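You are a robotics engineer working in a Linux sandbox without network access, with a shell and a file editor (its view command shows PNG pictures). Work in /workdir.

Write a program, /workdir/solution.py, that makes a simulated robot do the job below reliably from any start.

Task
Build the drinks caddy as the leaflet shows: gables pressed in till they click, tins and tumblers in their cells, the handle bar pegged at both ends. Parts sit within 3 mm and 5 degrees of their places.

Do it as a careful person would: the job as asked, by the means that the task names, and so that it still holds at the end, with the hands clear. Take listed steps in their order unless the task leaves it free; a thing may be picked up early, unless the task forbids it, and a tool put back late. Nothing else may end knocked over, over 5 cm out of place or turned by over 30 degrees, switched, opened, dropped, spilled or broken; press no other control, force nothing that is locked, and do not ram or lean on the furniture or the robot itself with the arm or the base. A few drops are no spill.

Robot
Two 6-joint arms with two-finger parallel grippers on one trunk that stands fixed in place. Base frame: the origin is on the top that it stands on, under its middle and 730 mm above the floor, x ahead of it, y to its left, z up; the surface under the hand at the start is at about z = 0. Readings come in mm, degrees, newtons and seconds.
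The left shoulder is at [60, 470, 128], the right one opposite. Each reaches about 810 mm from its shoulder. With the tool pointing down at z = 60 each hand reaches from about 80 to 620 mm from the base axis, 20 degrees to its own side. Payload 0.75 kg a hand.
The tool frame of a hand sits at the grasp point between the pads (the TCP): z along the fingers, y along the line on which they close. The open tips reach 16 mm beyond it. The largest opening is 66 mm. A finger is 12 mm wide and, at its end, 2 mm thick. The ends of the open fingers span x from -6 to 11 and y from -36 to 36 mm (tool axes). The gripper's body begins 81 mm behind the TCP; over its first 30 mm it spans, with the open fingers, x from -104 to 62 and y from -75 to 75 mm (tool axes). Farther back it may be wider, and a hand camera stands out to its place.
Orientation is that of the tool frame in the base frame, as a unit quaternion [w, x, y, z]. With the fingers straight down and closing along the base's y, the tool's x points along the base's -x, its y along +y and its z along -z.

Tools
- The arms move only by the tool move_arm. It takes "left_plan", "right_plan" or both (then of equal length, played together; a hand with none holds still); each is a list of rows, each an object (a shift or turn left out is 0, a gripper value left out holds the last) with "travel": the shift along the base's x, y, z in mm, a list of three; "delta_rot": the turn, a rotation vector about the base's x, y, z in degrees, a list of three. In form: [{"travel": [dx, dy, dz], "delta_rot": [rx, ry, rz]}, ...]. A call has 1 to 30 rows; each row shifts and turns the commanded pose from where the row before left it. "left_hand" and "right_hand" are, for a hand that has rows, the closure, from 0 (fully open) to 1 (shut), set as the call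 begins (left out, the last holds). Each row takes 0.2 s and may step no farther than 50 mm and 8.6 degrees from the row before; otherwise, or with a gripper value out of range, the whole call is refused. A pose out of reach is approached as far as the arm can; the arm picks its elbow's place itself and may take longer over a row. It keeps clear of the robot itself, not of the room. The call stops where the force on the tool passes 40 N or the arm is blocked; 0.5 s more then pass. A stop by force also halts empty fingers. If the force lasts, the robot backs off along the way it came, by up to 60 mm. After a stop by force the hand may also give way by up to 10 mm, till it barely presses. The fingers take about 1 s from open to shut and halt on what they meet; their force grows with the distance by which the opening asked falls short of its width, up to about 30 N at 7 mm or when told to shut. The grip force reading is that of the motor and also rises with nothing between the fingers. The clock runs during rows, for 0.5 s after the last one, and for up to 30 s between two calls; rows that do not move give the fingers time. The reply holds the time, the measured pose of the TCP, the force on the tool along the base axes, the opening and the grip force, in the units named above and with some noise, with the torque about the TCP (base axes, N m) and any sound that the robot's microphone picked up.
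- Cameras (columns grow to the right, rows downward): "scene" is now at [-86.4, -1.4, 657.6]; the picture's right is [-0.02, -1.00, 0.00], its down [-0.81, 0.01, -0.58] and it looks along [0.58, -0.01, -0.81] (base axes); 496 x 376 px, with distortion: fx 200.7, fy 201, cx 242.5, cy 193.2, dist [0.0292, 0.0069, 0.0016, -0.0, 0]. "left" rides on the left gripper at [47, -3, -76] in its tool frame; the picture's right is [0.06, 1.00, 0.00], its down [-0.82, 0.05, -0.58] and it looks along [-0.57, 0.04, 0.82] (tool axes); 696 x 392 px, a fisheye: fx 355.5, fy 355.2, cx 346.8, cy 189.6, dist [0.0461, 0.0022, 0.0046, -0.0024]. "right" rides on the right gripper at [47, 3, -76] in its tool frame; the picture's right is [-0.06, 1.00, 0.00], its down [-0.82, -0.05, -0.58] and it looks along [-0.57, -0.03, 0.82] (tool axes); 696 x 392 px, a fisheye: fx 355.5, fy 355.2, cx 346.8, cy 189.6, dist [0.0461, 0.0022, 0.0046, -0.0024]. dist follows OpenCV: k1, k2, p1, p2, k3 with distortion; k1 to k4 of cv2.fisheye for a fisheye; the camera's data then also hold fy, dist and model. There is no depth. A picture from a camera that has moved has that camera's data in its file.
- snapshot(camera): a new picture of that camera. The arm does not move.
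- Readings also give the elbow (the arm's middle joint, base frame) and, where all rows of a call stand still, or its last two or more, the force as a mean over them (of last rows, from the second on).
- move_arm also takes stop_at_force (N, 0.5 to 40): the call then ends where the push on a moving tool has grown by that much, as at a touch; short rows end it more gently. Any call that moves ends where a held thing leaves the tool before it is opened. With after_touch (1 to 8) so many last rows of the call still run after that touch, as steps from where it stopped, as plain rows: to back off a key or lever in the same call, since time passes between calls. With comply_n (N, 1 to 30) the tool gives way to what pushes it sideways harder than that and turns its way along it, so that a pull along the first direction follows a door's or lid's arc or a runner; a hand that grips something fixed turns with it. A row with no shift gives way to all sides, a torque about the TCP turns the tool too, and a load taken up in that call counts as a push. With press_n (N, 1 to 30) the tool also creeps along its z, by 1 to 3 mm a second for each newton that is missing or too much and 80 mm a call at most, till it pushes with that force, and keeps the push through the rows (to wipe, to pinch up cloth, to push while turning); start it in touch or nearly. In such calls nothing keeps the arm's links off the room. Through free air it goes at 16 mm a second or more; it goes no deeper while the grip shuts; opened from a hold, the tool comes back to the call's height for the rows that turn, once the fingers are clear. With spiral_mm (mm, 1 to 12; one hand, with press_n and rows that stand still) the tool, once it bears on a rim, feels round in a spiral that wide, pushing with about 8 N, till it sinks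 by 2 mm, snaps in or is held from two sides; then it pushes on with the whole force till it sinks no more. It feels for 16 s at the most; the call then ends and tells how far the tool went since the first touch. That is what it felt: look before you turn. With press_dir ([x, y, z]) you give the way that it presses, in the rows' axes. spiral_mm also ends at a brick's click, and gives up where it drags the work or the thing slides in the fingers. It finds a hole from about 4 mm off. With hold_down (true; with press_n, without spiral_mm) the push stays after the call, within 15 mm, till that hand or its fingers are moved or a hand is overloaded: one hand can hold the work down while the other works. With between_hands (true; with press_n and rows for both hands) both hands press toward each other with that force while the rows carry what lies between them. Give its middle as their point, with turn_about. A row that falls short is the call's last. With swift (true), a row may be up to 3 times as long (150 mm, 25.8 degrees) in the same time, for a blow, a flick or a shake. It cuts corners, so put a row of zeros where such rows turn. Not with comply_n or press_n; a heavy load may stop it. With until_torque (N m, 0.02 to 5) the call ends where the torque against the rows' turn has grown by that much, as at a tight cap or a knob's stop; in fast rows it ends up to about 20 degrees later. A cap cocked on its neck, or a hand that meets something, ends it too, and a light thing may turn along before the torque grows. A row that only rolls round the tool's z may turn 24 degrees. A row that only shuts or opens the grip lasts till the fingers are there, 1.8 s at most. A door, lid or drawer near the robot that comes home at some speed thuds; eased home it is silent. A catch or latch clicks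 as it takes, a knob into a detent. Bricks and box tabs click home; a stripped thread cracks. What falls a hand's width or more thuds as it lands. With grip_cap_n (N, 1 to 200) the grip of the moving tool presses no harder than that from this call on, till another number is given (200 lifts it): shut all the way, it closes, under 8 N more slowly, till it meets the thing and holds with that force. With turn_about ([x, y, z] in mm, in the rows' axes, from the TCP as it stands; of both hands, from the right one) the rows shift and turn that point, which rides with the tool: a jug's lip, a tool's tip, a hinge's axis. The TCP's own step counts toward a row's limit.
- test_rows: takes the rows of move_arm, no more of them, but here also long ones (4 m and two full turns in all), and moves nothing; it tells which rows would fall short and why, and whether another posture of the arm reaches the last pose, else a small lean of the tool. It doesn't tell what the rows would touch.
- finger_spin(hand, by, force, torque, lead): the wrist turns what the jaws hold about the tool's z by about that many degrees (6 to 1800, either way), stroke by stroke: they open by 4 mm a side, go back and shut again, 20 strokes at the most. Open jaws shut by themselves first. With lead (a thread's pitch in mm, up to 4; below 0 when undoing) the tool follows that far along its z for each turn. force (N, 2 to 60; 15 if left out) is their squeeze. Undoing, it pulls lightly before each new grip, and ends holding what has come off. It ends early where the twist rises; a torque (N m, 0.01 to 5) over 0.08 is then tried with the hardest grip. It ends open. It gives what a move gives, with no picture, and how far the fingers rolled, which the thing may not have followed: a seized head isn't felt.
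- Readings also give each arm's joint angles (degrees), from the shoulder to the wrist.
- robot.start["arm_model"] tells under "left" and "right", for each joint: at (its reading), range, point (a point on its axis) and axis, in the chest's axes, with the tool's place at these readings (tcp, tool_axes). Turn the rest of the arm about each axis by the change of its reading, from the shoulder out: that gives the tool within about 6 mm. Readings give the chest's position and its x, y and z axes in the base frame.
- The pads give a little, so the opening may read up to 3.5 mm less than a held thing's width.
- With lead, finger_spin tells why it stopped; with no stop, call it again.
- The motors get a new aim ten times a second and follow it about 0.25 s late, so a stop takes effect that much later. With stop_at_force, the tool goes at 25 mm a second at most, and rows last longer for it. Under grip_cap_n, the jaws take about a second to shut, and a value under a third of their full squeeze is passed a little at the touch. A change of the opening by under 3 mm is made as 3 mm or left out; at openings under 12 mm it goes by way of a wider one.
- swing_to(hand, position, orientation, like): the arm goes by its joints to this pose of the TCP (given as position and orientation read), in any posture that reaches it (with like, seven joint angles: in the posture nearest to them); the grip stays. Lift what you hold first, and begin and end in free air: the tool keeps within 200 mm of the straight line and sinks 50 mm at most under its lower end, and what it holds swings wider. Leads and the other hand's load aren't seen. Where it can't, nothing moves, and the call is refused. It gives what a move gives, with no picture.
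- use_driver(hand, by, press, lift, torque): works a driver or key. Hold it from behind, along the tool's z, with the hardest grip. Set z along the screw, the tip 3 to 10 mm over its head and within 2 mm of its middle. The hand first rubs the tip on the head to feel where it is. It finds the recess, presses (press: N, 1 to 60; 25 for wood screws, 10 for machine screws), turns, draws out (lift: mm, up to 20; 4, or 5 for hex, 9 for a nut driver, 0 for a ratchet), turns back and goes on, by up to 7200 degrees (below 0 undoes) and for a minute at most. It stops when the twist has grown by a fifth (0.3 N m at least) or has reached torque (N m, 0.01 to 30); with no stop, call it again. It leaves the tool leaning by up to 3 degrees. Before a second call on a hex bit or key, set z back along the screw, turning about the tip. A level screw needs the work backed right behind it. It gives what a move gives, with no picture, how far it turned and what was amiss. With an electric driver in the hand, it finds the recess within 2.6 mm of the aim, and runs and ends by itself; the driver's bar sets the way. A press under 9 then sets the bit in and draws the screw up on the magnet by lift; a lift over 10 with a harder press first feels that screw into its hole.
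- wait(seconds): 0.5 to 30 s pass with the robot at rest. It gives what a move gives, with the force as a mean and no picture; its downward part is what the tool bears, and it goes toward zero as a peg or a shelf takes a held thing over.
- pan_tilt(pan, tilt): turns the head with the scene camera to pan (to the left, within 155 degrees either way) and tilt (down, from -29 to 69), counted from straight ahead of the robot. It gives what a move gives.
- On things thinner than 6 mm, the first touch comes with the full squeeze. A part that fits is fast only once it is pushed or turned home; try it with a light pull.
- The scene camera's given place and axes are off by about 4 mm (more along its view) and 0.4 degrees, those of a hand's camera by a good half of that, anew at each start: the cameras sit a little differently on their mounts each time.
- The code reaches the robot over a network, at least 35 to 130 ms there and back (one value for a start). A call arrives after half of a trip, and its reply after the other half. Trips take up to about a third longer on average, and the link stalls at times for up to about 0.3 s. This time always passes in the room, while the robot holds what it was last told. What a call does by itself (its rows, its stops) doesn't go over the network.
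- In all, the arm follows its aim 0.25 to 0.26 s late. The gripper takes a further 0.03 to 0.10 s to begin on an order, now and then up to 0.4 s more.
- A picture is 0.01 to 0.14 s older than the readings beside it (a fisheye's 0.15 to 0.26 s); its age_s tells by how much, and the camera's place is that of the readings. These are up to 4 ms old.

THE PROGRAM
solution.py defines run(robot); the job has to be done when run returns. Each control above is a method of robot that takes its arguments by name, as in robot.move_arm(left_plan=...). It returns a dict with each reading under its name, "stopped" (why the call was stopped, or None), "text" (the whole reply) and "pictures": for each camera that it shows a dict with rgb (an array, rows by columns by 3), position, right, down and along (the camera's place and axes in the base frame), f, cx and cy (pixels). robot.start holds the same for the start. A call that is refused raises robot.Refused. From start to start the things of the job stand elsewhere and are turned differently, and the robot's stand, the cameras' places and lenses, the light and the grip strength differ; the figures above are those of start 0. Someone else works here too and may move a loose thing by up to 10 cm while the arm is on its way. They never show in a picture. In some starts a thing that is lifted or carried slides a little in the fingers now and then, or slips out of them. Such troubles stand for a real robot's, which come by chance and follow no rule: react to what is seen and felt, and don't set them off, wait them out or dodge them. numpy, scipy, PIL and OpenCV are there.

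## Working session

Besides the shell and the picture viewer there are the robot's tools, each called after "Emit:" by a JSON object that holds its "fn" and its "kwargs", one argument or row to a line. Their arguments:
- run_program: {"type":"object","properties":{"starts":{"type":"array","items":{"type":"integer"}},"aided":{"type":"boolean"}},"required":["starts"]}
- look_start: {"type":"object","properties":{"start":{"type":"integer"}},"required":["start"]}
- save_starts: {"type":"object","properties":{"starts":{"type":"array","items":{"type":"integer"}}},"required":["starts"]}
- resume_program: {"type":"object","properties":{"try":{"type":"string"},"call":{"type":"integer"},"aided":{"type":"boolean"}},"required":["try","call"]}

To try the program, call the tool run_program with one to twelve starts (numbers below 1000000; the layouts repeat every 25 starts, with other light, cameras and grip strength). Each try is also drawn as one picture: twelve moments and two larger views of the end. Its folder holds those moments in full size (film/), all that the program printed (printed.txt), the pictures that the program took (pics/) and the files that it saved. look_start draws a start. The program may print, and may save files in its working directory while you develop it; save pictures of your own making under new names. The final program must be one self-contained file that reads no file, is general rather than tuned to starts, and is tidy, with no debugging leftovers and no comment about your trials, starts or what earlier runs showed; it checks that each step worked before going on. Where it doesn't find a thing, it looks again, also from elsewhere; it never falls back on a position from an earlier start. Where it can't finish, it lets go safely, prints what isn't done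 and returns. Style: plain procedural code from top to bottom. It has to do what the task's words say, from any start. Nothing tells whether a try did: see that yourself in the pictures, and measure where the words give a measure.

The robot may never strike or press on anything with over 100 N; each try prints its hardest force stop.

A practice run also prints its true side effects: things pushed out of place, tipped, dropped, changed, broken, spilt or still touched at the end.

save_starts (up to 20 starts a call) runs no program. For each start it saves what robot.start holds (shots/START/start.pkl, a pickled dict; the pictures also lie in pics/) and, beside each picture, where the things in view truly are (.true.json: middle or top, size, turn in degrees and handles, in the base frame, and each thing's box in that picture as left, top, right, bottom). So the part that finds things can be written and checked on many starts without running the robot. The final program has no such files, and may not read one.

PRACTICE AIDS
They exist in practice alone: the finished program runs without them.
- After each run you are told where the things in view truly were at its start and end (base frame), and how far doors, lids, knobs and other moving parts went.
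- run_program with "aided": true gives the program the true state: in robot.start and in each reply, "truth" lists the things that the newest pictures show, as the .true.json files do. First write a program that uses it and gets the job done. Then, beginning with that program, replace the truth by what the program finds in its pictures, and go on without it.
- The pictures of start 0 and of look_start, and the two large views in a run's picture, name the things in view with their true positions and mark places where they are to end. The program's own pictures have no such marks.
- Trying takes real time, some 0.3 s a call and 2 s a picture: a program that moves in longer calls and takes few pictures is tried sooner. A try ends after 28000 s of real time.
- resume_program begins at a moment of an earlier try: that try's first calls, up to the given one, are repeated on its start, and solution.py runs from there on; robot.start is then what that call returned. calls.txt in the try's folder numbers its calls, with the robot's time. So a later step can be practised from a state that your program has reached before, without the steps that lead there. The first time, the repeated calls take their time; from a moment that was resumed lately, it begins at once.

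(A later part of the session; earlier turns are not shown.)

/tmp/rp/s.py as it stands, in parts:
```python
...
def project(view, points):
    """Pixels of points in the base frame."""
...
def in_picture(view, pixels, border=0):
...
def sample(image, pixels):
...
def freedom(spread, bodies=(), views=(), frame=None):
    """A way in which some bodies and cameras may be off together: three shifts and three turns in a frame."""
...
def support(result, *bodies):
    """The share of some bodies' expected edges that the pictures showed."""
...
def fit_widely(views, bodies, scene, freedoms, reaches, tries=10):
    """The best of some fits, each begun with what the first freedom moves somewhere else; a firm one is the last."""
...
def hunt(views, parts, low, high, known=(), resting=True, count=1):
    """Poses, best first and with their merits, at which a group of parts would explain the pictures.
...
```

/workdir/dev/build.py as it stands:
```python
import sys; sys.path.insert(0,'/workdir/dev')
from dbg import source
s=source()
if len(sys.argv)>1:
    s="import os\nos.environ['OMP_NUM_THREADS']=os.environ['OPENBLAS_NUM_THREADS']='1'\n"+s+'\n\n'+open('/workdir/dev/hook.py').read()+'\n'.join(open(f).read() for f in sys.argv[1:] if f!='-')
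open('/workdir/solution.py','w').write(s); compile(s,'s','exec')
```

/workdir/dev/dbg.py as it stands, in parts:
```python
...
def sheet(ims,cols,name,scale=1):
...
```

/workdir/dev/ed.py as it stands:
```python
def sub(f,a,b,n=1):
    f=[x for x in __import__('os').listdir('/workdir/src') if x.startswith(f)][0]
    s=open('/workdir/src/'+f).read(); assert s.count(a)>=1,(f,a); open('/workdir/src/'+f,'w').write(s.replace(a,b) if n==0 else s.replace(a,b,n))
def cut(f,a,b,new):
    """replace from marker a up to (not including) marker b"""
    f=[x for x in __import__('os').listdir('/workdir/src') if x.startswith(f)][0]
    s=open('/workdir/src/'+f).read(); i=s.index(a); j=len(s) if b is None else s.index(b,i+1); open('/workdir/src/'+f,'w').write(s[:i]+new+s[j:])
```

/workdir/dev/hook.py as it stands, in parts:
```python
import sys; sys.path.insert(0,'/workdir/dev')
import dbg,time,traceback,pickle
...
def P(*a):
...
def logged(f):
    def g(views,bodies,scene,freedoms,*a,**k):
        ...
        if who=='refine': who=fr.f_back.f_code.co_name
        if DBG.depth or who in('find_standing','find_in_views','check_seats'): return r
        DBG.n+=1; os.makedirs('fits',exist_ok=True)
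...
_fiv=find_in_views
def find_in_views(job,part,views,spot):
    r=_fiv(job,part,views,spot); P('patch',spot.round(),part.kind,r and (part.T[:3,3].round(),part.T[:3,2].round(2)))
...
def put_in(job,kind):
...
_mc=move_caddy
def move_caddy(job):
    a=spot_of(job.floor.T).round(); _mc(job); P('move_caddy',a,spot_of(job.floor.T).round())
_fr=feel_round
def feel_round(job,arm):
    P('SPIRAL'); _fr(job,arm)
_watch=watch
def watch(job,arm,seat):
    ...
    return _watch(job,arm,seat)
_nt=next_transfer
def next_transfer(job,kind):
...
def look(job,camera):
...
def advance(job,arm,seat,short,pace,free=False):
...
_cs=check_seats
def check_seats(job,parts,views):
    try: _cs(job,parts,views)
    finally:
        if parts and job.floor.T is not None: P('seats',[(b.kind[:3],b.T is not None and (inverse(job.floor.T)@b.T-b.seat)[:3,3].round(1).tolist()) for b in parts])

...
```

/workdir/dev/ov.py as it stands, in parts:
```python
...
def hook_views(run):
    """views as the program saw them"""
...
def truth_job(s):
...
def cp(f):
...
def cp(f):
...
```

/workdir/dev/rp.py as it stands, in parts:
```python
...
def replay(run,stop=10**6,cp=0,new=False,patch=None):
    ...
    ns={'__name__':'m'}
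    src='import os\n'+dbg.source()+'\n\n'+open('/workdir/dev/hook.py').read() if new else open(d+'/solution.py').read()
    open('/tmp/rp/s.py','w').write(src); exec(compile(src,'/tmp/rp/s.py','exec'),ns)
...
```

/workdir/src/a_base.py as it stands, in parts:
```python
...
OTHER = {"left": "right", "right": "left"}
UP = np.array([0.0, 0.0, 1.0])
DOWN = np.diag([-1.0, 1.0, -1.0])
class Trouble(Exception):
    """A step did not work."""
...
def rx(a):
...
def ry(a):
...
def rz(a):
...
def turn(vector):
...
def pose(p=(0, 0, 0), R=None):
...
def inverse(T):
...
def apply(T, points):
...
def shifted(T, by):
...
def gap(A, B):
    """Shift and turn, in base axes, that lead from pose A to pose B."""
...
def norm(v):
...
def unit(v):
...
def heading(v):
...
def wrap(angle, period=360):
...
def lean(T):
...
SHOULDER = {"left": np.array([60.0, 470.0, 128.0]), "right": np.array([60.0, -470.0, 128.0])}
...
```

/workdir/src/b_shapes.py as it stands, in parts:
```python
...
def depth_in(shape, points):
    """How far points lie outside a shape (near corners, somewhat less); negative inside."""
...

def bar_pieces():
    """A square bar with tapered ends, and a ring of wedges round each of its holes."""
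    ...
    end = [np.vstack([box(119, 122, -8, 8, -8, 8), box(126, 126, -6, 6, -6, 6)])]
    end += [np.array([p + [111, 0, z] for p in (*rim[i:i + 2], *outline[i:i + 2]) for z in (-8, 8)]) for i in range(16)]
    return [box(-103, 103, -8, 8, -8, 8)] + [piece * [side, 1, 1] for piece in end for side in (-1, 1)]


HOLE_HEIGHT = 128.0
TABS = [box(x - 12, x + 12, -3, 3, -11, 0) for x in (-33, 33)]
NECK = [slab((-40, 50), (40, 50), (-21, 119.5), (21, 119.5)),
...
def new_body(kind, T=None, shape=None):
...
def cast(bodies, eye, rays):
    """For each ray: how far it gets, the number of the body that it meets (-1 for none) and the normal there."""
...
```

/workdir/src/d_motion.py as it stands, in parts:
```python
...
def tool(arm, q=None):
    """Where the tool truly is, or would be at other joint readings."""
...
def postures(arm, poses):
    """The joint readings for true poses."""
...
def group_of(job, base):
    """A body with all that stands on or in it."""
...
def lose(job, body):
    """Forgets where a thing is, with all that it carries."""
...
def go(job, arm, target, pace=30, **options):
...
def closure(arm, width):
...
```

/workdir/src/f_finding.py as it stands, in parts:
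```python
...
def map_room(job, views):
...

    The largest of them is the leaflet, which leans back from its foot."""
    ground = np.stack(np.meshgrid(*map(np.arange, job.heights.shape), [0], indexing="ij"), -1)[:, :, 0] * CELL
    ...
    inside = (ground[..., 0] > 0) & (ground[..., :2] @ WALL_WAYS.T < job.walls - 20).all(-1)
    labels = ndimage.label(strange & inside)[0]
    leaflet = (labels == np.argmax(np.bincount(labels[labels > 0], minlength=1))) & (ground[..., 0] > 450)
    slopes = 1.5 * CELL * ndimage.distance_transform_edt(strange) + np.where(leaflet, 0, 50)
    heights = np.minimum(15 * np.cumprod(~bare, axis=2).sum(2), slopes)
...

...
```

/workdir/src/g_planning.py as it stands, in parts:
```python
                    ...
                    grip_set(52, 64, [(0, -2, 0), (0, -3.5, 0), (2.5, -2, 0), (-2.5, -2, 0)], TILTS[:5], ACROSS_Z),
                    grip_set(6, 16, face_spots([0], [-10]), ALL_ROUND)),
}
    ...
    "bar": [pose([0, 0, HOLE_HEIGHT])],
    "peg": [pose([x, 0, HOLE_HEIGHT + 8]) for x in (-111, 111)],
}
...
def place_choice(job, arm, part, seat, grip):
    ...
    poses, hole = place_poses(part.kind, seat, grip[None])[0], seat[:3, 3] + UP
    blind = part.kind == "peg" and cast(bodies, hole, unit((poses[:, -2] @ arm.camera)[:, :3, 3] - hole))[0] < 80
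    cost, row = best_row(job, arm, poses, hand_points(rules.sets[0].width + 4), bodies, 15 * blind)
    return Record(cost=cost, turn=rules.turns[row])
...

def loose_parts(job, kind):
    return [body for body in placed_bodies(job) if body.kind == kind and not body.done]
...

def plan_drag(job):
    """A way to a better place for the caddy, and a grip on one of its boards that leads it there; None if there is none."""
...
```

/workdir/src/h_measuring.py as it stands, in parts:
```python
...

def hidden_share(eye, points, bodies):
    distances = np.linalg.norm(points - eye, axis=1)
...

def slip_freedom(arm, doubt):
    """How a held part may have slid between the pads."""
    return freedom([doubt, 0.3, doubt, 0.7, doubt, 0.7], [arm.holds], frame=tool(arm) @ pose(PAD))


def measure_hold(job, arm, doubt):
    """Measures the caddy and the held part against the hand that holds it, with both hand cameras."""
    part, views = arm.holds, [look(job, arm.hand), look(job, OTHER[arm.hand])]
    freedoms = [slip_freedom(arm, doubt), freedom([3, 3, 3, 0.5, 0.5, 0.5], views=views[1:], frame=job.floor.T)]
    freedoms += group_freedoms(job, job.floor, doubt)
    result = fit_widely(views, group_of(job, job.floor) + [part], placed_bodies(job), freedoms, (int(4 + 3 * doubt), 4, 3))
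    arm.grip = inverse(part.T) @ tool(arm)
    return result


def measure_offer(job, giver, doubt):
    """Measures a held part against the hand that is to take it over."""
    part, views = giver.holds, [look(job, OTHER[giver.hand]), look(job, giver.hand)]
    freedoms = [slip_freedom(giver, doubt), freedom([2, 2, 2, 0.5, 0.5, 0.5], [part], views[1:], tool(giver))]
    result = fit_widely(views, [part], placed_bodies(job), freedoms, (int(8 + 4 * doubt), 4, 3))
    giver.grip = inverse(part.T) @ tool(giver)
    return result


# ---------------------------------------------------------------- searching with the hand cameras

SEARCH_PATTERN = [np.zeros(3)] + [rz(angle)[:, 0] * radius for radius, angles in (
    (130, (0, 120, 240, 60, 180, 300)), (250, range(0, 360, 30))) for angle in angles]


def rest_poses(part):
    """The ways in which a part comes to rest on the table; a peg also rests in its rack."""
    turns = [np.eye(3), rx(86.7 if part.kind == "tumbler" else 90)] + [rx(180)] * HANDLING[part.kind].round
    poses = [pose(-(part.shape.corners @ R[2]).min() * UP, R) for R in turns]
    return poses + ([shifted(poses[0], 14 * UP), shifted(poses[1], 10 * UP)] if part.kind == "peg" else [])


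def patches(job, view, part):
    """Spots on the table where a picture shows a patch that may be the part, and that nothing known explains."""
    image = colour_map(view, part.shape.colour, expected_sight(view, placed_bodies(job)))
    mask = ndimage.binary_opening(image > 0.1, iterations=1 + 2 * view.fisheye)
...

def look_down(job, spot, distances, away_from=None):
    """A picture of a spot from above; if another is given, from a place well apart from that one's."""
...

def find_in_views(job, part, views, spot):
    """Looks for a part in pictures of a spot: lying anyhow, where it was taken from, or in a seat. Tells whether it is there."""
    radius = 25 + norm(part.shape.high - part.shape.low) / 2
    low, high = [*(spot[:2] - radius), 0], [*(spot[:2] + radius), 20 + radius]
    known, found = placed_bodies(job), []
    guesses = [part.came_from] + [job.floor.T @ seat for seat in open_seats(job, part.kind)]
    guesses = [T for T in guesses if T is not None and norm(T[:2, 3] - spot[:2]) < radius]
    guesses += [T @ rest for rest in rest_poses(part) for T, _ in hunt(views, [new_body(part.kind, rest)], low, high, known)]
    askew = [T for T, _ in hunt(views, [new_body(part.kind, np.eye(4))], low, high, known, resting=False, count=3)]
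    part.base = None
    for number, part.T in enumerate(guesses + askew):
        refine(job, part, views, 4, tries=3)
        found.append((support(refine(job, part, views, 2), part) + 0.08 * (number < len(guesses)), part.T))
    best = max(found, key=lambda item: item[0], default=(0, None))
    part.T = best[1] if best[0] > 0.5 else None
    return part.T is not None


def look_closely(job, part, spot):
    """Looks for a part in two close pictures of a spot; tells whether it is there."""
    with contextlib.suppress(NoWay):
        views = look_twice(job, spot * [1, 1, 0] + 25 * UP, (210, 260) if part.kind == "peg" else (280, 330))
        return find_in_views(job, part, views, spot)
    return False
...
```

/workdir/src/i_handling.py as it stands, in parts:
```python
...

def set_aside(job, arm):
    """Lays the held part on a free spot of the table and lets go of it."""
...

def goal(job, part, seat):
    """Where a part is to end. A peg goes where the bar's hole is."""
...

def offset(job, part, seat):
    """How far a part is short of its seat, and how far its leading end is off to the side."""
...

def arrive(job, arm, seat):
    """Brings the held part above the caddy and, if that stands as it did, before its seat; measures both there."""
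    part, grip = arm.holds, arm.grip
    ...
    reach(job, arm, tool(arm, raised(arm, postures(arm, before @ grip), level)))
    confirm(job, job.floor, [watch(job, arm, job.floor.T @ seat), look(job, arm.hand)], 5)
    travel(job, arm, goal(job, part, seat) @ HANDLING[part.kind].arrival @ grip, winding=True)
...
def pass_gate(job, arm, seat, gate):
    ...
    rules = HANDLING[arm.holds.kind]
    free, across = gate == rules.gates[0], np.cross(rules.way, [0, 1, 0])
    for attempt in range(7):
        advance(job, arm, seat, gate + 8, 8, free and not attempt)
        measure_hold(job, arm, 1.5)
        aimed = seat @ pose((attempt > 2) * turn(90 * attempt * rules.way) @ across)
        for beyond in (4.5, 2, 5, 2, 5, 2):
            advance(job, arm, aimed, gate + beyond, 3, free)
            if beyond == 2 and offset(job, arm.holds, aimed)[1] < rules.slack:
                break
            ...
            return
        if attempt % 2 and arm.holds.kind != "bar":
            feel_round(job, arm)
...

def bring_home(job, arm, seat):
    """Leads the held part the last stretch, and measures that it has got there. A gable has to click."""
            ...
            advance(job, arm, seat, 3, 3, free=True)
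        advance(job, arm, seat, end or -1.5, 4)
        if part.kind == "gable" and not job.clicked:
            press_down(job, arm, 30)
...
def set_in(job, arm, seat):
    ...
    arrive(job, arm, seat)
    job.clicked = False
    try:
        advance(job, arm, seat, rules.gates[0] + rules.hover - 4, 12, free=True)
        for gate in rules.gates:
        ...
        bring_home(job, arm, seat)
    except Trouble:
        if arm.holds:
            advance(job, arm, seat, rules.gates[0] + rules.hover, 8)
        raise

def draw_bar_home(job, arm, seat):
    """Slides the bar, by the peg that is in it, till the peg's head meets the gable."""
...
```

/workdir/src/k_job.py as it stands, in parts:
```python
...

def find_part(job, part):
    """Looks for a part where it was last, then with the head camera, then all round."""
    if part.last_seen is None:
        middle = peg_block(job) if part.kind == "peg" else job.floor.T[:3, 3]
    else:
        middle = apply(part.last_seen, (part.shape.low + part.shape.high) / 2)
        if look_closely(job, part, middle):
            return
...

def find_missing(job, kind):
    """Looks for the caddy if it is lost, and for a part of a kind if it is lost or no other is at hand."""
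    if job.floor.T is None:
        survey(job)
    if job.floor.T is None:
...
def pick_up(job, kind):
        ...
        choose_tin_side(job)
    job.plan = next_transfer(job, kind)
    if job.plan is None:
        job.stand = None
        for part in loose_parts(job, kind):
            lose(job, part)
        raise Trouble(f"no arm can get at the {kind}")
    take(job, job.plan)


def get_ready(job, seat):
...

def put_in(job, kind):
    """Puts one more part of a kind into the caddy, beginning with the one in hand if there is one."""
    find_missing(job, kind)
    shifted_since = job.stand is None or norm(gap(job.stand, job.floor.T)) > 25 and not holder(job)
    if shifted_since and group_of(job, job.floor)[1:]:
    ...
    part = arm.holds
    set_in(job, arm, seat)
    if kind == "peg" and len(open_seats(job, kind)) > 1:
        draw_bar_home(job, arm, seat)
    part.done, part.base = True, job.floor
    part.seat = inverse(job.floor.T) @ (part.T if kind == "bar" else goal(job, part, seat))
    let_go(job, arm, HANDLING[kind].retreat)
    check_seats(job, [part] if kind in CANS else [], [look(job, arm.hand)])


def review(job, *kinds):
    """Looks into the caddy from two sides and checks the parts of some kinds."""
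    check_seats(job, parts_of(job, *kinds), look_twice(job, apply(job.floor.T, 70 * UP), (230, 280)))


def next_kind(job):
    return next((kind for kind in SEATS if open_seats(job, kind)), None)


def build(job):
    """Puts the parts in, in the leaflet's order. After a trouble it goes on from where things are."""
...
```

```bash
cd /workdir && cat > /tmp/e2.py <<'E'
import sys; sys.path.insert(0,'/workdir/dev')
from ed import *
sub('g','''    blind = part.kind == "peg" and cast(bodies, hole, unit((poses[:, -2] @ arm.camera)[:, :3, 3] - hole))[0] < 80
''','''    to_camera = unit((poses[:, -2] @ arm.camera)[:, :3, 3] - hole)
    blind = part.kind == "peg" and (cast(bodies, hole, to_camera)[0] < 80) | (to_camera[:, 2] > 0.91)
''')
cut('h','def check_seats(','def hidden_share(','''def check_caddy(job):
    """Makes sure with the head camera that the caddy stands about as it did."""
    before = job.floor.T
    result = refine(job, job.floor, [look(job, "scene")], 4)
    put_group(job, job.floor, before)
    if support(result, *group_of(job, job.floor)) < 0.45:
        lose(job, job.floor)
        raise Trouble("the caddy is not where it was")


def goal(job, part, seat):
    """Where a part is to end. A peg goes where the bar's hole is."""
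    T, bar = job.floor.T @ seat, parts_of(job, "bar")[0]
    if part.kind != "peg":
        return T
    planned = apply(job.floor.T, [np.sign(seat[0, 3]) * HOLE_SPOT, 0, HOLE_HEIGHT])
    return shifted(T, min(apply(bar.T, [[-HOLE_SPOT, 0, 0], [HOLE_SPOT, 0, 0]]) - planned, key=norm))


def is_seated(job, part, seat):
    off = inverse(goal(job, part, seat)) @ part.T
    askew = 0 if HANDLING[part.kind].round else abs(wrap(heading(off[:3, 0]), 180))
    return norm(off[:3, 3] * [1, 1, 0.6]) < 2.5 and max(lean(off), askew) < 4.5


def shows_in_seat(job, part, views):
    """Measures a part that stands loose in the caddy; tells whether the pictures show it about there."""
    freedoms = [freedom(2.5 * np.array(PLAY.get(part.kind, CAN_PLAY)), [part])]
    freedoms += [freedom([1, 1, 1, 0.3, 0.3, 0.3], views=[view], frame=job.floor.T) for view in views[1:]]
    result = fit_widely(views, group_of(job, job.floor), placed_bodies(job), freedoms, reaches_for(views, part.T, 3), 3)
    return support(result, part) > (0.5 if part.kind == "peg" else SEEN)


def check_seats(job, parts, views):
    """Checks that parts are in their seats, with a closer look where there is doubt. Any other is to be set in again."""
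    def measure(parts, views):
        confirm(job, job.floor, views, 3)
        if parts_of(job, "bar")[0].done:
            measure_bar(job, views)
        return {id(part): shows_in_seat(job, part, views) for part in parts}

    shown = measure(parts, views)
    for part in [part for part in parts if not (shown[id(part)] and is_seated(job, part, part.seat))]:
        put_group(job, job.floor, job.floor.T)
        top = apply(part.T, (part.shape.high[2] - 15) * UP)
        if not measure([part], look_twice(job, top, (200, 250), part))[id(part)]:
            lose(job, part)
        elif not is_seated(job, part, part.seat):
            part.base, part.done = None, False
    for part in parts:
        if not part.done:
            raise Trouble(f"the {part.kind} is off its place")


''')
cut('h','def slip_freedom(','def measure_offer(','''def slip_freedom(arm, doubt):
    """How a held part may have slid between the pads; a small one turns more easily."""
    ease = np.clip(150 / norm(arm.holds.shape.high - arm.holds.shape.low), 1, 3)
    return freedom([doubt, 0.3, doubt, 0.7 * ease, doubt * ease, 0.7], [arm.holds], frame=tool(arm) @ pose(PAD))


def measure_bar(job, views):
    """Measures how the bar lies in the gables' holes."""
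    bar = parts_of(job, "bar")[0]
    fit_widely(views, [bar], placed_bodies(job), [freedom([2.5, 0.3, 0.3, 1, 0.1, 0.1], [bar])], (8, 4, 3), 6)
    bar.seat = shifted(bar.seat, gap(bar.seat, inverse(job.floor.T) @ bar.T)[:3] * [1, 0, 0])


def measure_hold(job, arm, doubt):
    """Measures the caddy and the held part against the hand that holds it, with both hand cameras."""
    part, group, views = arm.holds, group_of(job, job.floor), [look(job, arm.hand), look(job, OTHER[arm.hand])]
    caddy, before = job.floor.T, part.T
    freedoms = [slip_freedom(arm, doubt), freedom([3, 3, 3, 0.5, 0.5, 0.5], views=views[1:], frame=caddy)]
    freedoms += group_freedoms(job, job.floor, doubt)
    result = fit_widely(views, group + [part], placed_bodies(job), freedoms, (int(4 + 3 * doubt), 4, 3))
    if support(result, *group) < FOUND:
        part.T = before
        put_group(job, job.floor, caddy)
        raise Trouble("the caddy does not show where it should")
    shown, likeliest = support(result, part), part.T
    if shown < (0.55 if part.kind == "peg" else FOUND):
        part.T = before
        wider = support(fit_widely(views, [part], placed_bodies(job), [slip_freedom(arm, 7)], (24, 6, 4, 3), 20), part)
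        shown, part.T = (wider, part.T) if wider > shown + 0.1 else (shown, likeliest)
    if shown < SEEN:
        part.T = before
        raise Trouble(f"the {part.kind} does not show in the fingers")
    arm.grip = inverse(part.T) @ tool(arm)
    if part.kind == "peg":
        measure_bar(job, views)
    if norm(gap(before, part.T)[3:]) > 10:
        raise Trouble(f"the {part.kind} has turned in the fingers")


''')
cut('h','def look_down(','def find_in_views(','''def look_down(job, spot, distances, part=None, away_from=None):
    """A picture of a spot from above, in which a part there shows; if another is given, from well apart from that one."""
    free = [arm for arm in job.arms.values() if not arm.holds]
    arm = job.arms[away_from.camera] if away_from else min(free, key=lambda arm: norm(spot - SHOULDER[arm.hand]))

    def cost(choice):
        apart = norm((choice.T @ arm.camera)[:3, 3] - away_from.T[:3, 3]) if away_from else 160
        return 0.1 * effort(arm, choice.q) + 0.3 * abs(apart - 160) + 0.5 * abs(choice.dip - (50 if part else 70))

    choices = viewpoints(job, arm, spot, (45, 58, 70, 85), distances)
    return look_from(job, arm, telling_viewpoints(job, arm, part, [part.T], choices, cost) if part
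                     else free_viewpoints(job, arm, choices, cost))


def look_twice(job, spot, distances, part=None):
    first = look_down(job, spot, distances, part)
    return [first, look_down(job, spot, distances + (distances[-1] + 50,), part, first)]


def measure_rack(job, views):
    """Measures the rack of the rails and pegs anew, if the pictures show it."""
    rack, before = job.racks[1], job.racks[1].T
    if before is not None and support(refine(job, rack, views, 4), *group_of(job, rack)) < 0.45:
        put_group(job, rack, before)


''')
cut('h','def find_in_views(','def look_closely(','''def find_in_views(job, part, views, spot):
    """Looks for a part in pictures of a spot: lying anyhow, where it was before, or in a seat. Tells whether it is there."""
    radius = 25 + norm(part.shape.high - part.shape.low) / 2
    low, high = [*(spot[:2] - radius), 0], [*(spot[:2] + radius), 20 + radius]
    if part.kind == "peg":
        measure_rack(job, views)
    known, found = placed_bodies(job), []
    seats = open_seats(job, part.kind) if next_kind(job) == part.kind else []
    guesses = [part.came_from, part.last_seen] + [goal(job, part, seat) for seat in seats]
    guesses = [T for T in guesses if T is not None and norm(T[:2, 3] - spot[:2]) < radius]
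    guesses += [T @ rest for rest in rest_poses(part) for T, _ in hunt(views, [new_body(part.kind, rest)], low, high, known)]
    askew = [T for T, _ in hunt(views, [new_body(part.kind, np.eye(4))], low, high, known, resting=False, count=3)]
    part.base = None
    for number, part.T in enumerate(guesses + askew):
        refine(job, part, views, 4, tries=3)
        shown = support(refine(job, part, views, 2), part)
        found.append((shown + 0.08 * (number < len(guesses)) - sunk_share(job, part), part.T))
    best = max(found, key=lambda item: item[0], default=(0, None))
    part.T = best[1] if best[0] > 0.5 else None
    return part.T is not None


''')
sub('h','def find_in_views(','''def sunk_share(job, part):
    """How much of a part would lie deep in the table or in other things."""
    points = apply(part.T, part.shape.marks)
    depths = [depth_in(body.shape, apply(inverse(body.T), points)) for body in fixed_obstacles(job, [part])]
    return (np.min(depths + [points[:, 2] + 2], axis=0) < -3.2).mean()


def find_in_views(''')
sub('b','HOLE_HEIGHT = 128.0\n','')
sub('b','def bar_pieces():','HOLE_SPOT, HOLE_HEIGHT = 111.0, 128.0\n\n\ndef bar_pieces():')
sub('b','[111, 0, z]','[HOLE_SPOT, 0, z]')
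sub('g','for x in (-111, 111)','for x in (-HOLE_SPOT, HOLE_SPOT)')
cut('k','def next_kind(','def build(','')
sub('g','def loose_parts(','''def next_kind(job):
    return next((kind for kind in SEATS if open_seats(job, kind)), None)


def loose_parts(''')
cut('i','def goal(','def offset(','')
cut('i','    confirm(job, job.floor, [watch(','def feel_round(','''    check_caddy(job)
    confirm(job, job.floor, [watch(job, arm, job.floor.T @ seat), look(job, arm.hand)], 5)
    travel(job, arm, goal(job, part, seat) @ HANDLING[part.kind].arrival @ grip, winding=True)
    measure_hold(job, arm, 4)
    if norm(gap(grip, arm.grip)[:3]) > 6:
        raise Trouble(f"the {part.kind} has slid in the fingers")


''')
sub('i','''        aimed = seat @ pose((attempt > 2) * turn(90 * attempt * rules.way) @ across)
''','''        aimed = seat @ pose((attempt > 1 + spiral) * turn(90 * attempt * rules.way) @ across)
''')
sub('i','''    free, across = gate == rules.gates[0], np.cross(rules.way, [0, 1, 0])
''','''    free, across = gate == rules.gates[0], np.cross(rules.way, [0, 1, 0])
    spiral = arm.holds.kind not in ("bar", "peg")
''')
sub('i','if attempt % 2 and arm.holds.kind != "bar":','if attempt % 2 and spiral:')
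sub('i','''        advance(job, arm, seat, end or -1.5, 4)
''','''        if part.kind == "peg" and abs(apply(inverse(job.floor.T), goal(job, part, seat)[:3, 3])[0]) < HOLE_SPOT + 0.5 + attempt:
            slide_bar(job, arm, seat, 16, HOLE_SPOT + 1.3 + 0.5 * attempt)
        advance(job, arm, seat, end or -1.5, 4)
''')
sub('i','''        measure_hold(job, arm, 1.5)
        short, aside = offset(job, part, seat)
        if job.clicked if part.kind == "gable" else max(abs(short - end), aside) < 1.6 + 0.3 * attempt:
            return
''','''        if part.kind == "gable" and job.clicked:
            return
        measure_hold(job, arm, 1.5)
        short, aside = offset(job, part, seat)
        if part.kind != "gable" and max(abs(short - end), aside) < 1.6 + 0.3 * attempt:
            return
''')
cut('i','def draw_bar_home(','def move_caddy(','')
sub('i','def bring_home(','''def slide_bar(job, arm, seat, short, distance):
    """Slides the bar, by the held peg that is that far short of its seat, till that is at a distance from the middle."""
    bar, outward = parts_of(job, "bar")[0], np.sign(seat[0, 3]) * job.floor.T[:3, 0]
    advance(job, arm, seat, short, 4)
    before, T = arm.holds.T[:3, 3], goal(job, arm.holds, seat) @ pose(short * UP)
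    go(job, arm, shifted(T, (distance - (T - job.floor.T)[:3, 3] @ outward) * outward) @ arm.grip, 2, free=False)
    bar.T = shifted(bar.T, (arm.holds.T[:3, 3] - before) @ outward * outward)
    note_seat(bar)


def bring_home(''')
sub('i','''    job.clicked = False
    try:
''','''    try:
''')
sub('i','''    arrive(job, arm, seat)
    try:''','''    job.clicked = False
    arrive(job, arm, seat)
    try:''')
sub('i','''    except Trouble:
        if arm.holds:
''','''    except Trouble:
        if arm.holds and not job.clicked:
''')
cut('k','    set_in(job, arm, seat)\n','def build(','''    set_in(job, arm, seat)
    if kind == "peg" and len(open_seats(job, kind)) > 1:
        slide_bar(job, arm, seat, 0, HOLE_SPOT - 1)
    tick_off(job, part, shifted(seat, gap(seat, inverse(job.floor.T) @ part.T)[:3] * [1, 0, 0]) if kind == "bar" else seat)
    let_go(job, arm, HANDLING[kind].retreat)
    views = [look(job, hand) for hand in [arm.hand] + [OTHER[arm.hand]] * (kind == "peg")]
    check_seats(job, [part] if HANDLING[kind].round else [], views)


def review(job, *kinds):
    """Looks into the caddy from two sides and checks the parts of some kinds."""
    check_seats(job, parts_of(job, *kinds), look_twice(job, apply(job.floor.T, 70 * UP), (230, 280)))


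''')
sub('k','def find_missing(','''def tick_off(job, part, seat):
    part.done, part.base, part.seat = True, job.floor, seat


def find_missing(''')
sub('k','''            find_part(job, part)
    if not loose_parts(job, kind):
        raise Trouble(f"no {kind} is to be found")
''','''            find_part(job, part)
            for seat in open_seats(job, kind):
                if part.T is not None and is_seated(job, part, seat) and (kind != "gable" or job.clicked):
                    return tick_off(job, part, seat)
    if not loose_parts(job, kind):
        raise Trouble(f"no {kind} is to be found")
''')
sub('k','''    find_missing(job, kind)
    shifted_since''','''    shifted_since''')
sub('k','''            put_in(job, kind)
        except''','''            find_missing(job, kind)
            if next_kind(job) == kind and loose_parts(job, kind):
                put_in(job, kind)
        except''')
s=open('/workdir/dev/hook.py').read()
a=s.index('_watch=watch'); b=s.index('_nt=next_transfer')
s=s[:a]+s[b:]
s=s.replace("(inverse(job.floor.T)@b.T-b.seat)[:3,3]","(b.T-goal(job,b,b.seat))[:3,3]")
s=s.replace("who in('find_standing','find_in_views','check_seats')","who in('find_standing','find_in_views')")
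s+='''
_fm=find_missing
def find_missing(job,kind):
    try: _fm(job,kind)
    except Trouble as t: P('TROUBLE',kind,t,'find'); raise
_sb=slide_bar
def slide_bar(job,arm,seat,short,distance):
    b=parts_of(job,'bar')[0]; x=b.seat[0,3]; _sb(job,arm,seat,short,distance); P('  slide bar %.1f -> %.1f'%(x,b.seat[0,3]),arm.force)
_mb=measure_bar
def measure_bar(job,views):
    b=parts_of(job,'bar')[0]; x=b.seat[0,3]; _mb(job,views); P('  bar %.1f -> %.1f'%(x,b.seat[0,3]))
'''
open('/workdir/dev/hook.py','w').write(s)
E
python /tmp/e2.py && python dev/lint.py; grep -n "job.floor.T @ part.seat\|\.seat" src/*.py | grep -v "^src/g_\|def " | cut -c1-170
```

```text
unused ['FINGER', 'FINGERTIP', 'RIM_SECTION', 'angle']
long 
src/f_finding.py:43:        part.T = T @ part.seat
src/f_finding.py:50:    parts = [new_body(part.kind, rest_pose(body) @ (np.eye(4) if part is body else part.seat), TELLING.get(part.kind))
src/h_measuring.py:40:    part.seat = inverse(part.base.T) @ part.T
src/h_measuring.py:110:    for part in [part for part in parts if not (shown[id(part)] and is_seated(job, part, part.seat))]:
src/h_measuring.py:115:        elif not is_seated(job, part, part.seat):
src/h_measuring.py:185:    bar.seat = shifted(bar.seat, gap(bar.seat, inverse(job.floor.T) @ bar.T)[:3] * [1, 0, 0])
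src/k_job.py:72:    part.done, part.base, part.seat = True, job.floor, seat
src/k_job.py:95:        job.seats.update({kind: [pose(-seat[:3, 3]) for seat in job.seats[kind]] for kind in CANS})
src/k_job.py:138:    arm, seat = get_ready(job, job.plan.seat)
```

```bash
cd /workdir && cat > /tmp/e3.py <<'E'
import sys; sys.path.insert(0,'/workdir/dev')
from ed import *
sub('g','def plan_drag(','''def plan_sweep(job, peg):
    """An arm, and its poses in the rack's frame, to push a peg out of the trough beside the pegs' block.

    None if the peg does not lie in there, or cannot be pushed out."""
    rack, rows, more = job.racks[1], [], []
    if rack.T is None or peg.T is None:
        return None
    corners, free = apply(inverse(rack.T) @ peg.T, peg.shape.corners), free_table(job, [rack, peg])
    if (np.abs(corners.mean(0) - [0, 23, 16]) > [95, 16, 10]).any():
        return None
    for way, tilt, flip in itertools.product((1, -1), (0, 15, -15, 30, -30), (0, 180)):
        stops = np.linspace((way * corners[:, 0]).min() - 22, 92, 5)
        row = [pose([way * x, 23, 22], rx(8) @ ry(tilt) @ rz(flip) @ DOWN) @ pose(-PAD) for x in stops]
        rows.append([pose(50 * UP) @ row[0], *row, pose(50 * UP) @ row[-1]])
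        landing = apply(rack.T, [[way * x, 23, 0] for x in (110, 135, 160)])[:, :2]
        room = sample(free, (landing - CORNER)[:, ::-1] / FINE).min()
        more.append(0.3 * abs(tilt) - 0.1 * stops[0] + 2 * max(0, 60 - room) if room > 15 else np.inf)

    def evaluate(arm):
        cost, row = best_row(job, arm, rack.T @ np.array(rows), hand_points(0), fixed_obstacles(job, [peg]), np.array(more))
        return Record(cost=cost, arm=arm, poses=rows[row])

    return cheapest([(-np.inf, arm) for arm in job.arms.values()], evaluate)


def plan_drag(''')
sub('i','def set_aside(','''def sweep_out(job, peg, plan):
    """Pushes a peg that lies wedged in its rack out onto the table, with shut fingers."""
    rack = job.racks[1]
    views = [inspect(job, plan.arm, peg, postures(plan.arm, rack.T @ plan.poses[0]))]
    measure_rack(job, views)
    confirm(job, peg, views, 8)
    if not (plan := plan_sweep(job, peg)):
        return
    arm, (above, start, *_, end, away) = plan.arm, plan.poses
    reach(job, arm, rack.T @ above, **closure(arm, 0))
    measure_rack(job, [look(job, arm.hand)])
    go(job, arm, rack.T @ above, 8, still=3)
    if go(job, arm, rack.T @ start, 6)["stopped"] or norm(gap(tool(arm), rack.T @ start)[:3]) > 4:
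        go(job, arm, rack.T @ above, 10, free=False)
        raise Trouble("the fingers met something on their way into the rack")
    go(job, arm, rack.T @ end, 6, free=False)
    go(job, arm, shifted(tool(arm), gap(end, away)[:3]), 10, free=False)
    peg.T = rack.T @ pose([np.sign(end[0, 3]) * 125, 23, 0])
    lose(job, peg)


def set_aside(''')
sub('k','''    job.plan = next_transfer(job, kind)
''','''    job.plan = next_transfer(job, kind)
    if kind == "peg" and (job.plan is None or job.plan.cost > 2.5 * HANDOVER_COST or job.failed_picks):
        for peg in [job.plan.part] if job.plan else loose_parts(job, kind):
            if sweeping := plan_sweep(job, peg):
                sweep_out(job, peg, sweeping)
                find_missing(job, kind)
                job.plan = next_transfer(job, kind)
                break
''')
sub('k','[part] if HANDLING[kind].round else []','[part] if kind in (*CANS, "bar", "peg") else []')
open('/workdir/dev/hook.py','a').write('''_so=sweep_out
def sweep_out(job,peg,plan):
    P('SWEEP',plan.arm.hand,round(plan.cost),plan.poses[1][:3,3].round(),plan.poses[-2][:3,3].round()); _so(job,peg,plan)
''')
E
python /tmp/e3.py && python dev/lint.py; cat > /tmp/t5.py <<'E'
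exec(open('/workdir/dev/ov.py').read())
np.set_printoptions(precision=0,suppress=True,linewidth=200)
job=cp('039_start111/cp_697'); job.failed_picks=[]
p=plan_sweep(job,loose_parts(job,'peg')[0]); print(p and (p.arm.hand,p.cost,p.poses[1][:3,3],p.poses[-2][:3,3]))
job=cp('039_start112/cp_568'); job.failed_picks=[]
V=[v for v in hook_views('runs/039_start112') if v.camera=='scene'][:3]; j0=cp('039_start112/cp_84'); map_room(j0,V); job.heights=j0.heights
p=next_transfer(job,'bar'); print(p and (p.arm.hand,p.cost))
T=[]
for s in range(25):
    job=truth_job(s); x,y=np.meshgrid(np.arange(800,0,-6),np.arange(700,-700,-6),indexing='ij'); u=project(job.view,np.stack([x,y,0*x],-1)); t=(sample(job.view.rgb,u)*in_picture(job.view,u)[...,None]).clip(0,255).astype(np.uint8)
    h=-above_ground(job,np.stack([x,y,0*x],-1)); t[h>60]=t[h>60]//2+[120,0,0]; m=(h>0)&(h<=60); t[m]=t[m]//2+[0,0,120]; T.append(t)
sheet(T,5,'a',1.0)
E
python /tmp/t5.py; cat dev/rp.py | tail -12 | cut -c1-200
```

```text
unused ['FINGER', 'FINGERTIP', 'RIM_SECTION', 'angle']
long 
('right', np.float64(13.60148237399703), array([-18.,  22.,  32.]), array([90., 22., 32.]))
('left', np.float64(37.98882738550682))
        for f,_ in traceback.walk_tb(e.__traceback__): frames[f.f_code.co_name]=f.f_locals
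    os.chdir('/workdir')
    return ns,ns['DBG'].job,frames
def why(ns,job,arm,q,points=None):
    points=ns['hand_points'](arm.opening,arm.holds,arm.grip) if points is None else points
    r=[(round(ns['clearance'](ns['NOWHERE'],arm,[q],points,[b]),1),b.kind) for b in ns['obstacles'](job,arm)]+[(round(ns['clearance'](job,arm,[q],points,[]),1),'room')]
    return sorted(r)[:3]
def mkcp(run,stop,cp=0):
    ns,job,fr=replay(run,stop,cp); d=glob.glob('/workdir/runs/'+run+'*')[0]
    os.chdir(d); P=ns['P']; ns['P']=lambda *a:None; job.robot.n=stop-ns['DBG'].off; ns['checkpoint'](job); os.chdir('/workdir')
    open('/workdir/dev/resume.txt','w').write(d+'/cp_%d.pkl'%stop); return ns,job,fr
if __name__=='__main__': mkcp(sys.argv[1],*map(int,sys.argv[2:]))
```

View /workdir/v/a.png

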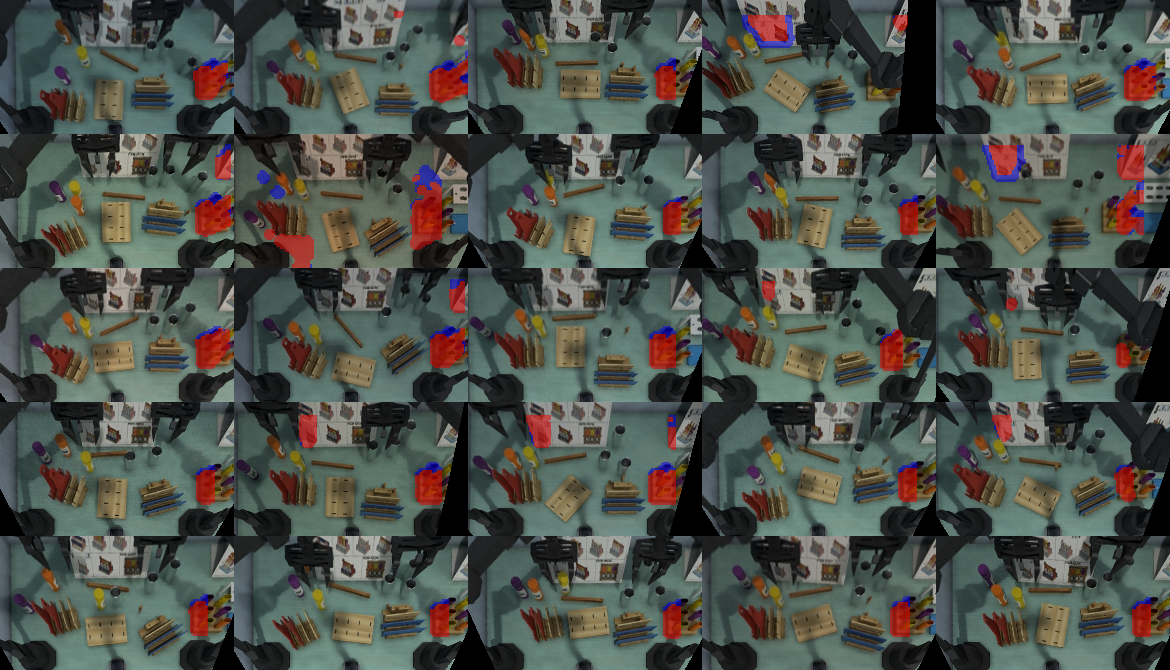

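```bash
cd /workdir && python - <<'E'
import sys; sys.path.insert(0,'/workdir/dev')
from ed import *
cut('f','    labels = ndimage.label','    slopes =','''    labels, ahead = ndimage.label(strange & inside)[0], (ground[..., 0] > 450) & (np.abs(ground[..., 1]) < 400)
    leaflet = ahead & (labels == np.argmax(np.bincount(labels[ahead & (labels > 0)], minlength=1)))
''')
sub('f','The largest of them is the leaflet','The largest of those ahead is the leaflet')
E
cat > /tmp/t5.py <<'E'
exec(open('/workdir/dev/ov.py').read())
import glob
T=[]
for s in range(103,115):
    f=sorted(glob.glob(f'/workdir/runs/039_start{s}/cp_*.pkl'),key=lambda s:int(s.split('cp_')[1][:-4]))[0]
    job=cp(f[14:-4]); V=[v for v in hook_views(f'runs/039_start{s}') if v.camera=='scene'][:3]; map_room(job,V); v=V[2]
    x,y=np.meshgrid(np.arange(800,0,-6),np.arange(700,-700,-6),indexing='ij'); u=project(v,np.stack([x,y,0*x],-1)); t=(sample(v.rgb,u)*in_picture(v,u)[...,None]).clip(0,255).astype(np.uint8)
    h=-above_ground(job,np.stack([x,y,0*x],-1)); t[h>60]=t[h>60]//2+[120,0,0]; m=(h>0)&(h<=60); t[m]=t[m]//2+[0,0,120]; T.append(t)
sheet(T,4,'a',1.0)
E
python /tmp/t5.py; python dev/build.py dev/x6.py; cat dev/x6.py; echo /workdir/runs/039_start111/cp_697.pkl > dev/resume.txt
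```

```text
MOST_TROUBLES=5
def run(robot):
  try:
    job=start_job(robot); build(job); P('BUILT'); print('BUILT')
  except Exception as e: P(traceback.format_exc()); print('FAILED',repr(e)[:100]); job=DBG.job
  leave(job)
  P('cpu',time.process_time())
```

View /workdir/v/a.png

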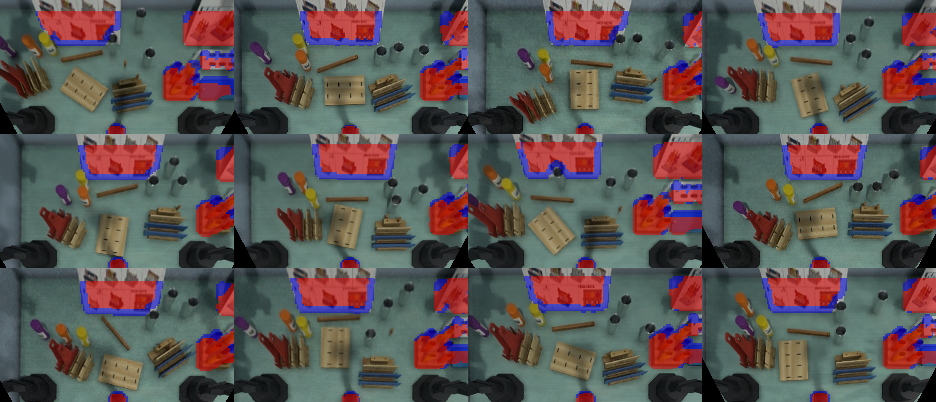

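```bash
cd /workdir && python - <<'E'
import sys; sys.path.insert(0,'/workdir/dev')
from ed import *
cut('f','    slopes =','    job.heights','''    behind_foot = CELL * ndimage.maximum_filter1d(np.cumsum(leaflet, axis=0), 9, axis=1)
    slopes = np.where(leaflet, 1.5 * behind_foot, 50 + 1.5 * CELL * ndimage.distance_transform_edt(strange))
    heights = np.minimum(15 * np.cumprod(~bare, axis=2).sum(2), slopes)
''')
E
cat > /tmp/t5.py <<'E'
exec(open('/workdir/dev/ov.py').read())
job=cp('039_start112/cp_568'); job.failed_picks=[]
V=[v for v in hook_views('runs/039_start112') if v.camera=='scene'][:3]; j0=cp('039_start112/cp_84'); map_room(j0,V); job.heights=j0.heights
p=next_transfer(job,'bar'); print(p and (p.arm.hand,p.cost)); print(job.heights[76:90,98].round())
E
python /tmp/t5.py; python dev/build.py dev/x6.py
```

```text
('left', np.float64(37.98882738550682))
[  0.   0.   0.  15.  30.  45.  60.  75.  90. 105. 120. 135. 150. 165.]
```

Emit:
{"fn": "resume_program", "kwargs": {
  "try": "039_start111",
  "call": 697
}}

```text
start 111: the program ran to its end; ended at 1507 s after 81 calls; force stops 0; side effects: none; picture: runs/040_start111/film.png
truly, at the start (base frame, mm): caddy floor middle [178.0, -13.0, 6.0], turned -103.0 degrees; divider middle [203.0, 224.0, 41.0], turned -115.0 degrees; side rail middle [212.0, -336.0, 35.0], turned -55.0 degrees; handle peg middle [310.0, -232.0, 40.0], turned 125.0 degrees; divider middle [184.0, 184.0, 41.0], turned -115.0 degrees; side rail middle [249.0, -310.0, 35.0], turned -55.0 degrees; handle peg middle [311.0, -284.0, 33.0], turned 66.0 degrees; middle rail middle [285.0, -286.0, 35.0], turned -55.0 degrees; handle bar middle [410.0, 18.0, 8.0], turned -139.0 degrees; orange powder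 tin middle [369.0, 304.0, 44.0], turned -38.0 degrees; steel tumbler middle [450.0, -184.0, 42.0], turned -74.0 degrees; lemon powder tin middle [355.0, 196.0, 44.0], turned 105.0 degrees; steel tumbler middle [566.0, -283.0, 42.0], turned -161.0 degrees; berry powder tin middle [392.0, 437.0, 44.0], turned -14.0 degrees; steel tumbler middle [522.0, -391.0, 42.0], turned -20.0 degrees; gable middle [242.0, 306.0, 89.0], turned -115.0 degrees
truly, at the end (base frame, mm): caddy floor middle [210.0, -1.0, 6.0], turned -100.0 degrees; divider middle [216.0, 32.0, 32.0], turned -100.0 degrees; side rail middle [275.0, -13.0, 37.0], turned -100.0 degrees; handle peg middle [190.0, -111.0, 148.0], turned -88.0 degrees; divider middle [204.0, -33.0, 32.0], turned -100.0 degrees; side rail middle [145.0, 11.0, 37.0], turned -100.0 degrees; handle peg middle [230.0, 107.0, 148.0], turned 68.0 degrees; middle rail middle [210.0, 0.0, 37.0], turned 80.0 degrees; handle bar middle [210.0, -2.0, 140.0], turned -100.0 degrees; orange powder tin middle [166.0, -62.0, 56.0], turned -175.0 degrees; steel tumbler middle [243.0, -6.0, 54.0], turned -137.0 degrees; lemon powder tin middle [177.0, 4.0, 56.0], turned -21.0 degrees; steel tumbler middle [254.0, 58.0, 54.0], turned -100.0 degrees; berry powder tin middle [188.0, 69.0, 56.0], turned 148.0 degrees; steel tumbler middle [229.0, -73.0, 54.0], turned 138.0 degrees; gable middle [192.0, -99.0, 80.0], turned 80.0 degrees
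Trying again: the fingers did not get the peg.
BUILT
```

```bash
cd /workdir && ./lg 040_start111 "====" 70 | grep -v "held moved\|checkpoint" | cut -c1-130
```

```text
[0 0] ==== peg
[0 0] plan None 3.5s
[0 0] SWEEP right 14 [-18 22 32] [90 22 32]
[2 1348] fit 1 measure_rack ra:48 all:48 err 0.5 firm 0.33
[2 1348] fit 2 confirm pe:76 all:76 err 0.3 firm 0.63
[4 1351] fit 3 measure_rack ra:33 all:33 err 0.2 firm 0.27
[12 1371] fit 4 measure_rack ra:51 all:51 err 0.7 firm 0.46
[12 1371] patch [378 -372 -1] peg (([365., -336., 19]), ([0.51, -0.72, -0.47]))
[12 1371] plan ('right', 72) 1.8s
[14 1387] fit 5 confirm pe:76 all:76 err 0.3 firm 0.53
[16 1389] fit 6 confirm pe:77 all:77 err 0.5 firm 0.57
[16 1389] grasp peg right 6 [365.5 -337.2 17.5] lean 121 tool [0.28 -0.41 -0.87]
[23 1401] TROUBLE peg the fingers did not get the peg ['pick_up', 'take', 'seize', 'grasp']
[23 1401] ==== peg
[23 1401] plan ('right', 76) 2.0s
[23 1401] SWEEP right 8 [47 22 32] [94 22 32]
[25 1407] fit 7 measure_rack ra:52 all:52 err 1.9 firm 0.42
[25 1407] fit 8 confirm pe:84 all:84 err 0.4 firm 0.73
[25 1407] plan ('right', 122) 2.2s
[27 1412] fit 9 confirm pe:86 all:86 err 0.3 firm 0.85
[29 1414] fit 10 confirm pe:81 all:81 err 1.2 firm 0.64
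[29 1414] grasp peg right 6 [364.4 -338.4 16 ] lean 118 tool [-0.05 -0.09 -0.99]
[34 1422] got [0.3 0.1 -1.1 0 -0.1 -0 ] 4.6
[35 1424] handover from right to set 0 13 cost 59 meeting -1 [372 -34 144]
[40 1437] fit 11 measure_offer pe:73 all:73 err 0.9 firm 0.37
[43 1439] fit 12 measure_offer pe:71 all:71 err 0.7 firm 0.43
[44 1441] grasp peg left 16 [373.8 -37.5 141.4] lean 58 tool [-0.07 -0.94 -0.35]
[49 1449] got [-1 0 0.4 0 0.4 0 ] 13.9
[53 1458] fit 13 check_caddy all:75 err 1.3 firm 0.61
[56 1462] fit 14 confirm all:84 err 1.2 firm 0.75
[59 1464] fit 15 measure_hold pe:77 all:87 err 1.4 firm 0.57
[59 1464] fit 16 measure_bar ba:86 all:86 err 0.1 firm 0.64
[59 1464] bar -0.1 -> -0.9
[60 1466] at 42 [-0.6 0.2 43.5 -0.1 -0.2 0.2] [0.3 0 3.9]
[61 1467] at 34 [0.2 2.5 35.9 0.3 0 -0 ] [0.9 -1.1 4.5]
[63 1467] fit 17 measure_hold pe:82 all:86 err 1.3 firm 0.56
[63 1467] fit 18 measure_bar ba:87 all:87 err 0.1 firm 0.72
[63 1467] bar -0.9 -> -1.1
[64 1470] at 30.5 [0.5 2.1 32.7 0.1 -0.1 -0.1] [2.7 -4.5 4.2]
[65 1471] at 28 [0.4 1.4 31 0.1 -0.1 -0.1] [4.1 -7.7 3.9]
[66 1472] at 31 [-0.3 0.5 30.8 0.1 -0.1 -0.1] [6.3 -10.1 4.1]
[67 1474] at 28 [-0.2 0.8 28.6 0.2 -0.2 0.2] [2.1 -3.1 1.1]
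[68 1475] at 20 [-0.4 -0.3 21.1 -0.1 -0.1 0 ] [1.7 -0.9 4.9]
[69 1478] at -1.5 [1 0.4 -0.3 0.1 -0.1 -0.1] [1.7 -0.2 12.2]
[71 1478] fit 19 measure_hold pe:72 all:82 err 1.1 firm 0.19
[71 1478] fit 20 measure_bar ba:85 all:85 err 0.3 firm 0.44
[71 1478] bar -1.1 -> -0.2
[75 1485] fit 21 confirm all:84 err 1.2 firm 0.80
[75 1485] fit 22 measure_bar ba:84 all:84 err 0.7 firm 0.49
[75 1485] bar -0.2 -> 0.4
[75 1485] fit 23 shows_in_seat all:84 err 1.1 firm 0.90
[75 1485] seats [('peg', [0.4, -0.1, 0.4])]
[75 1485] after [207 -0 -100]
[80 1500] fit 24 confirm all:79 err 2.4 firm 0.75
[80 1500] fit 25 measure_bar ba:79 all:79 err 0.2 firm 0.62
[80 1500] bar 0.4 -> -0.2
[80 1500] fit 26 shows_in_seat all:79 err 0.4 firm 0.03
[80 1500] fit 27 shows_in_seat all:79 err 0.2 firm 0.54
[80 1500] seats [('peg', [0.6, -0.4, -0.1]), ('peg', [0.5, -0.6, 0.1])]
[80 1500] BUILT
[81 1507] cpu 34.112165128
```

```bash
cd /workdir && python - <<'E'
import sys; sys.path.insert(0,'/workdir/dev')
from ed import *
sub('g','face_spots([0], [-10]), ALL_ROUND','face_spots([0], [-13]), ALL_ROUND')
sub('h','*group_of(job, rack)) < 0.45','*group_of(job, rack)) < SEEN')
E
python dev/build.py dev/x6.py
```

```text
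(no output)
```

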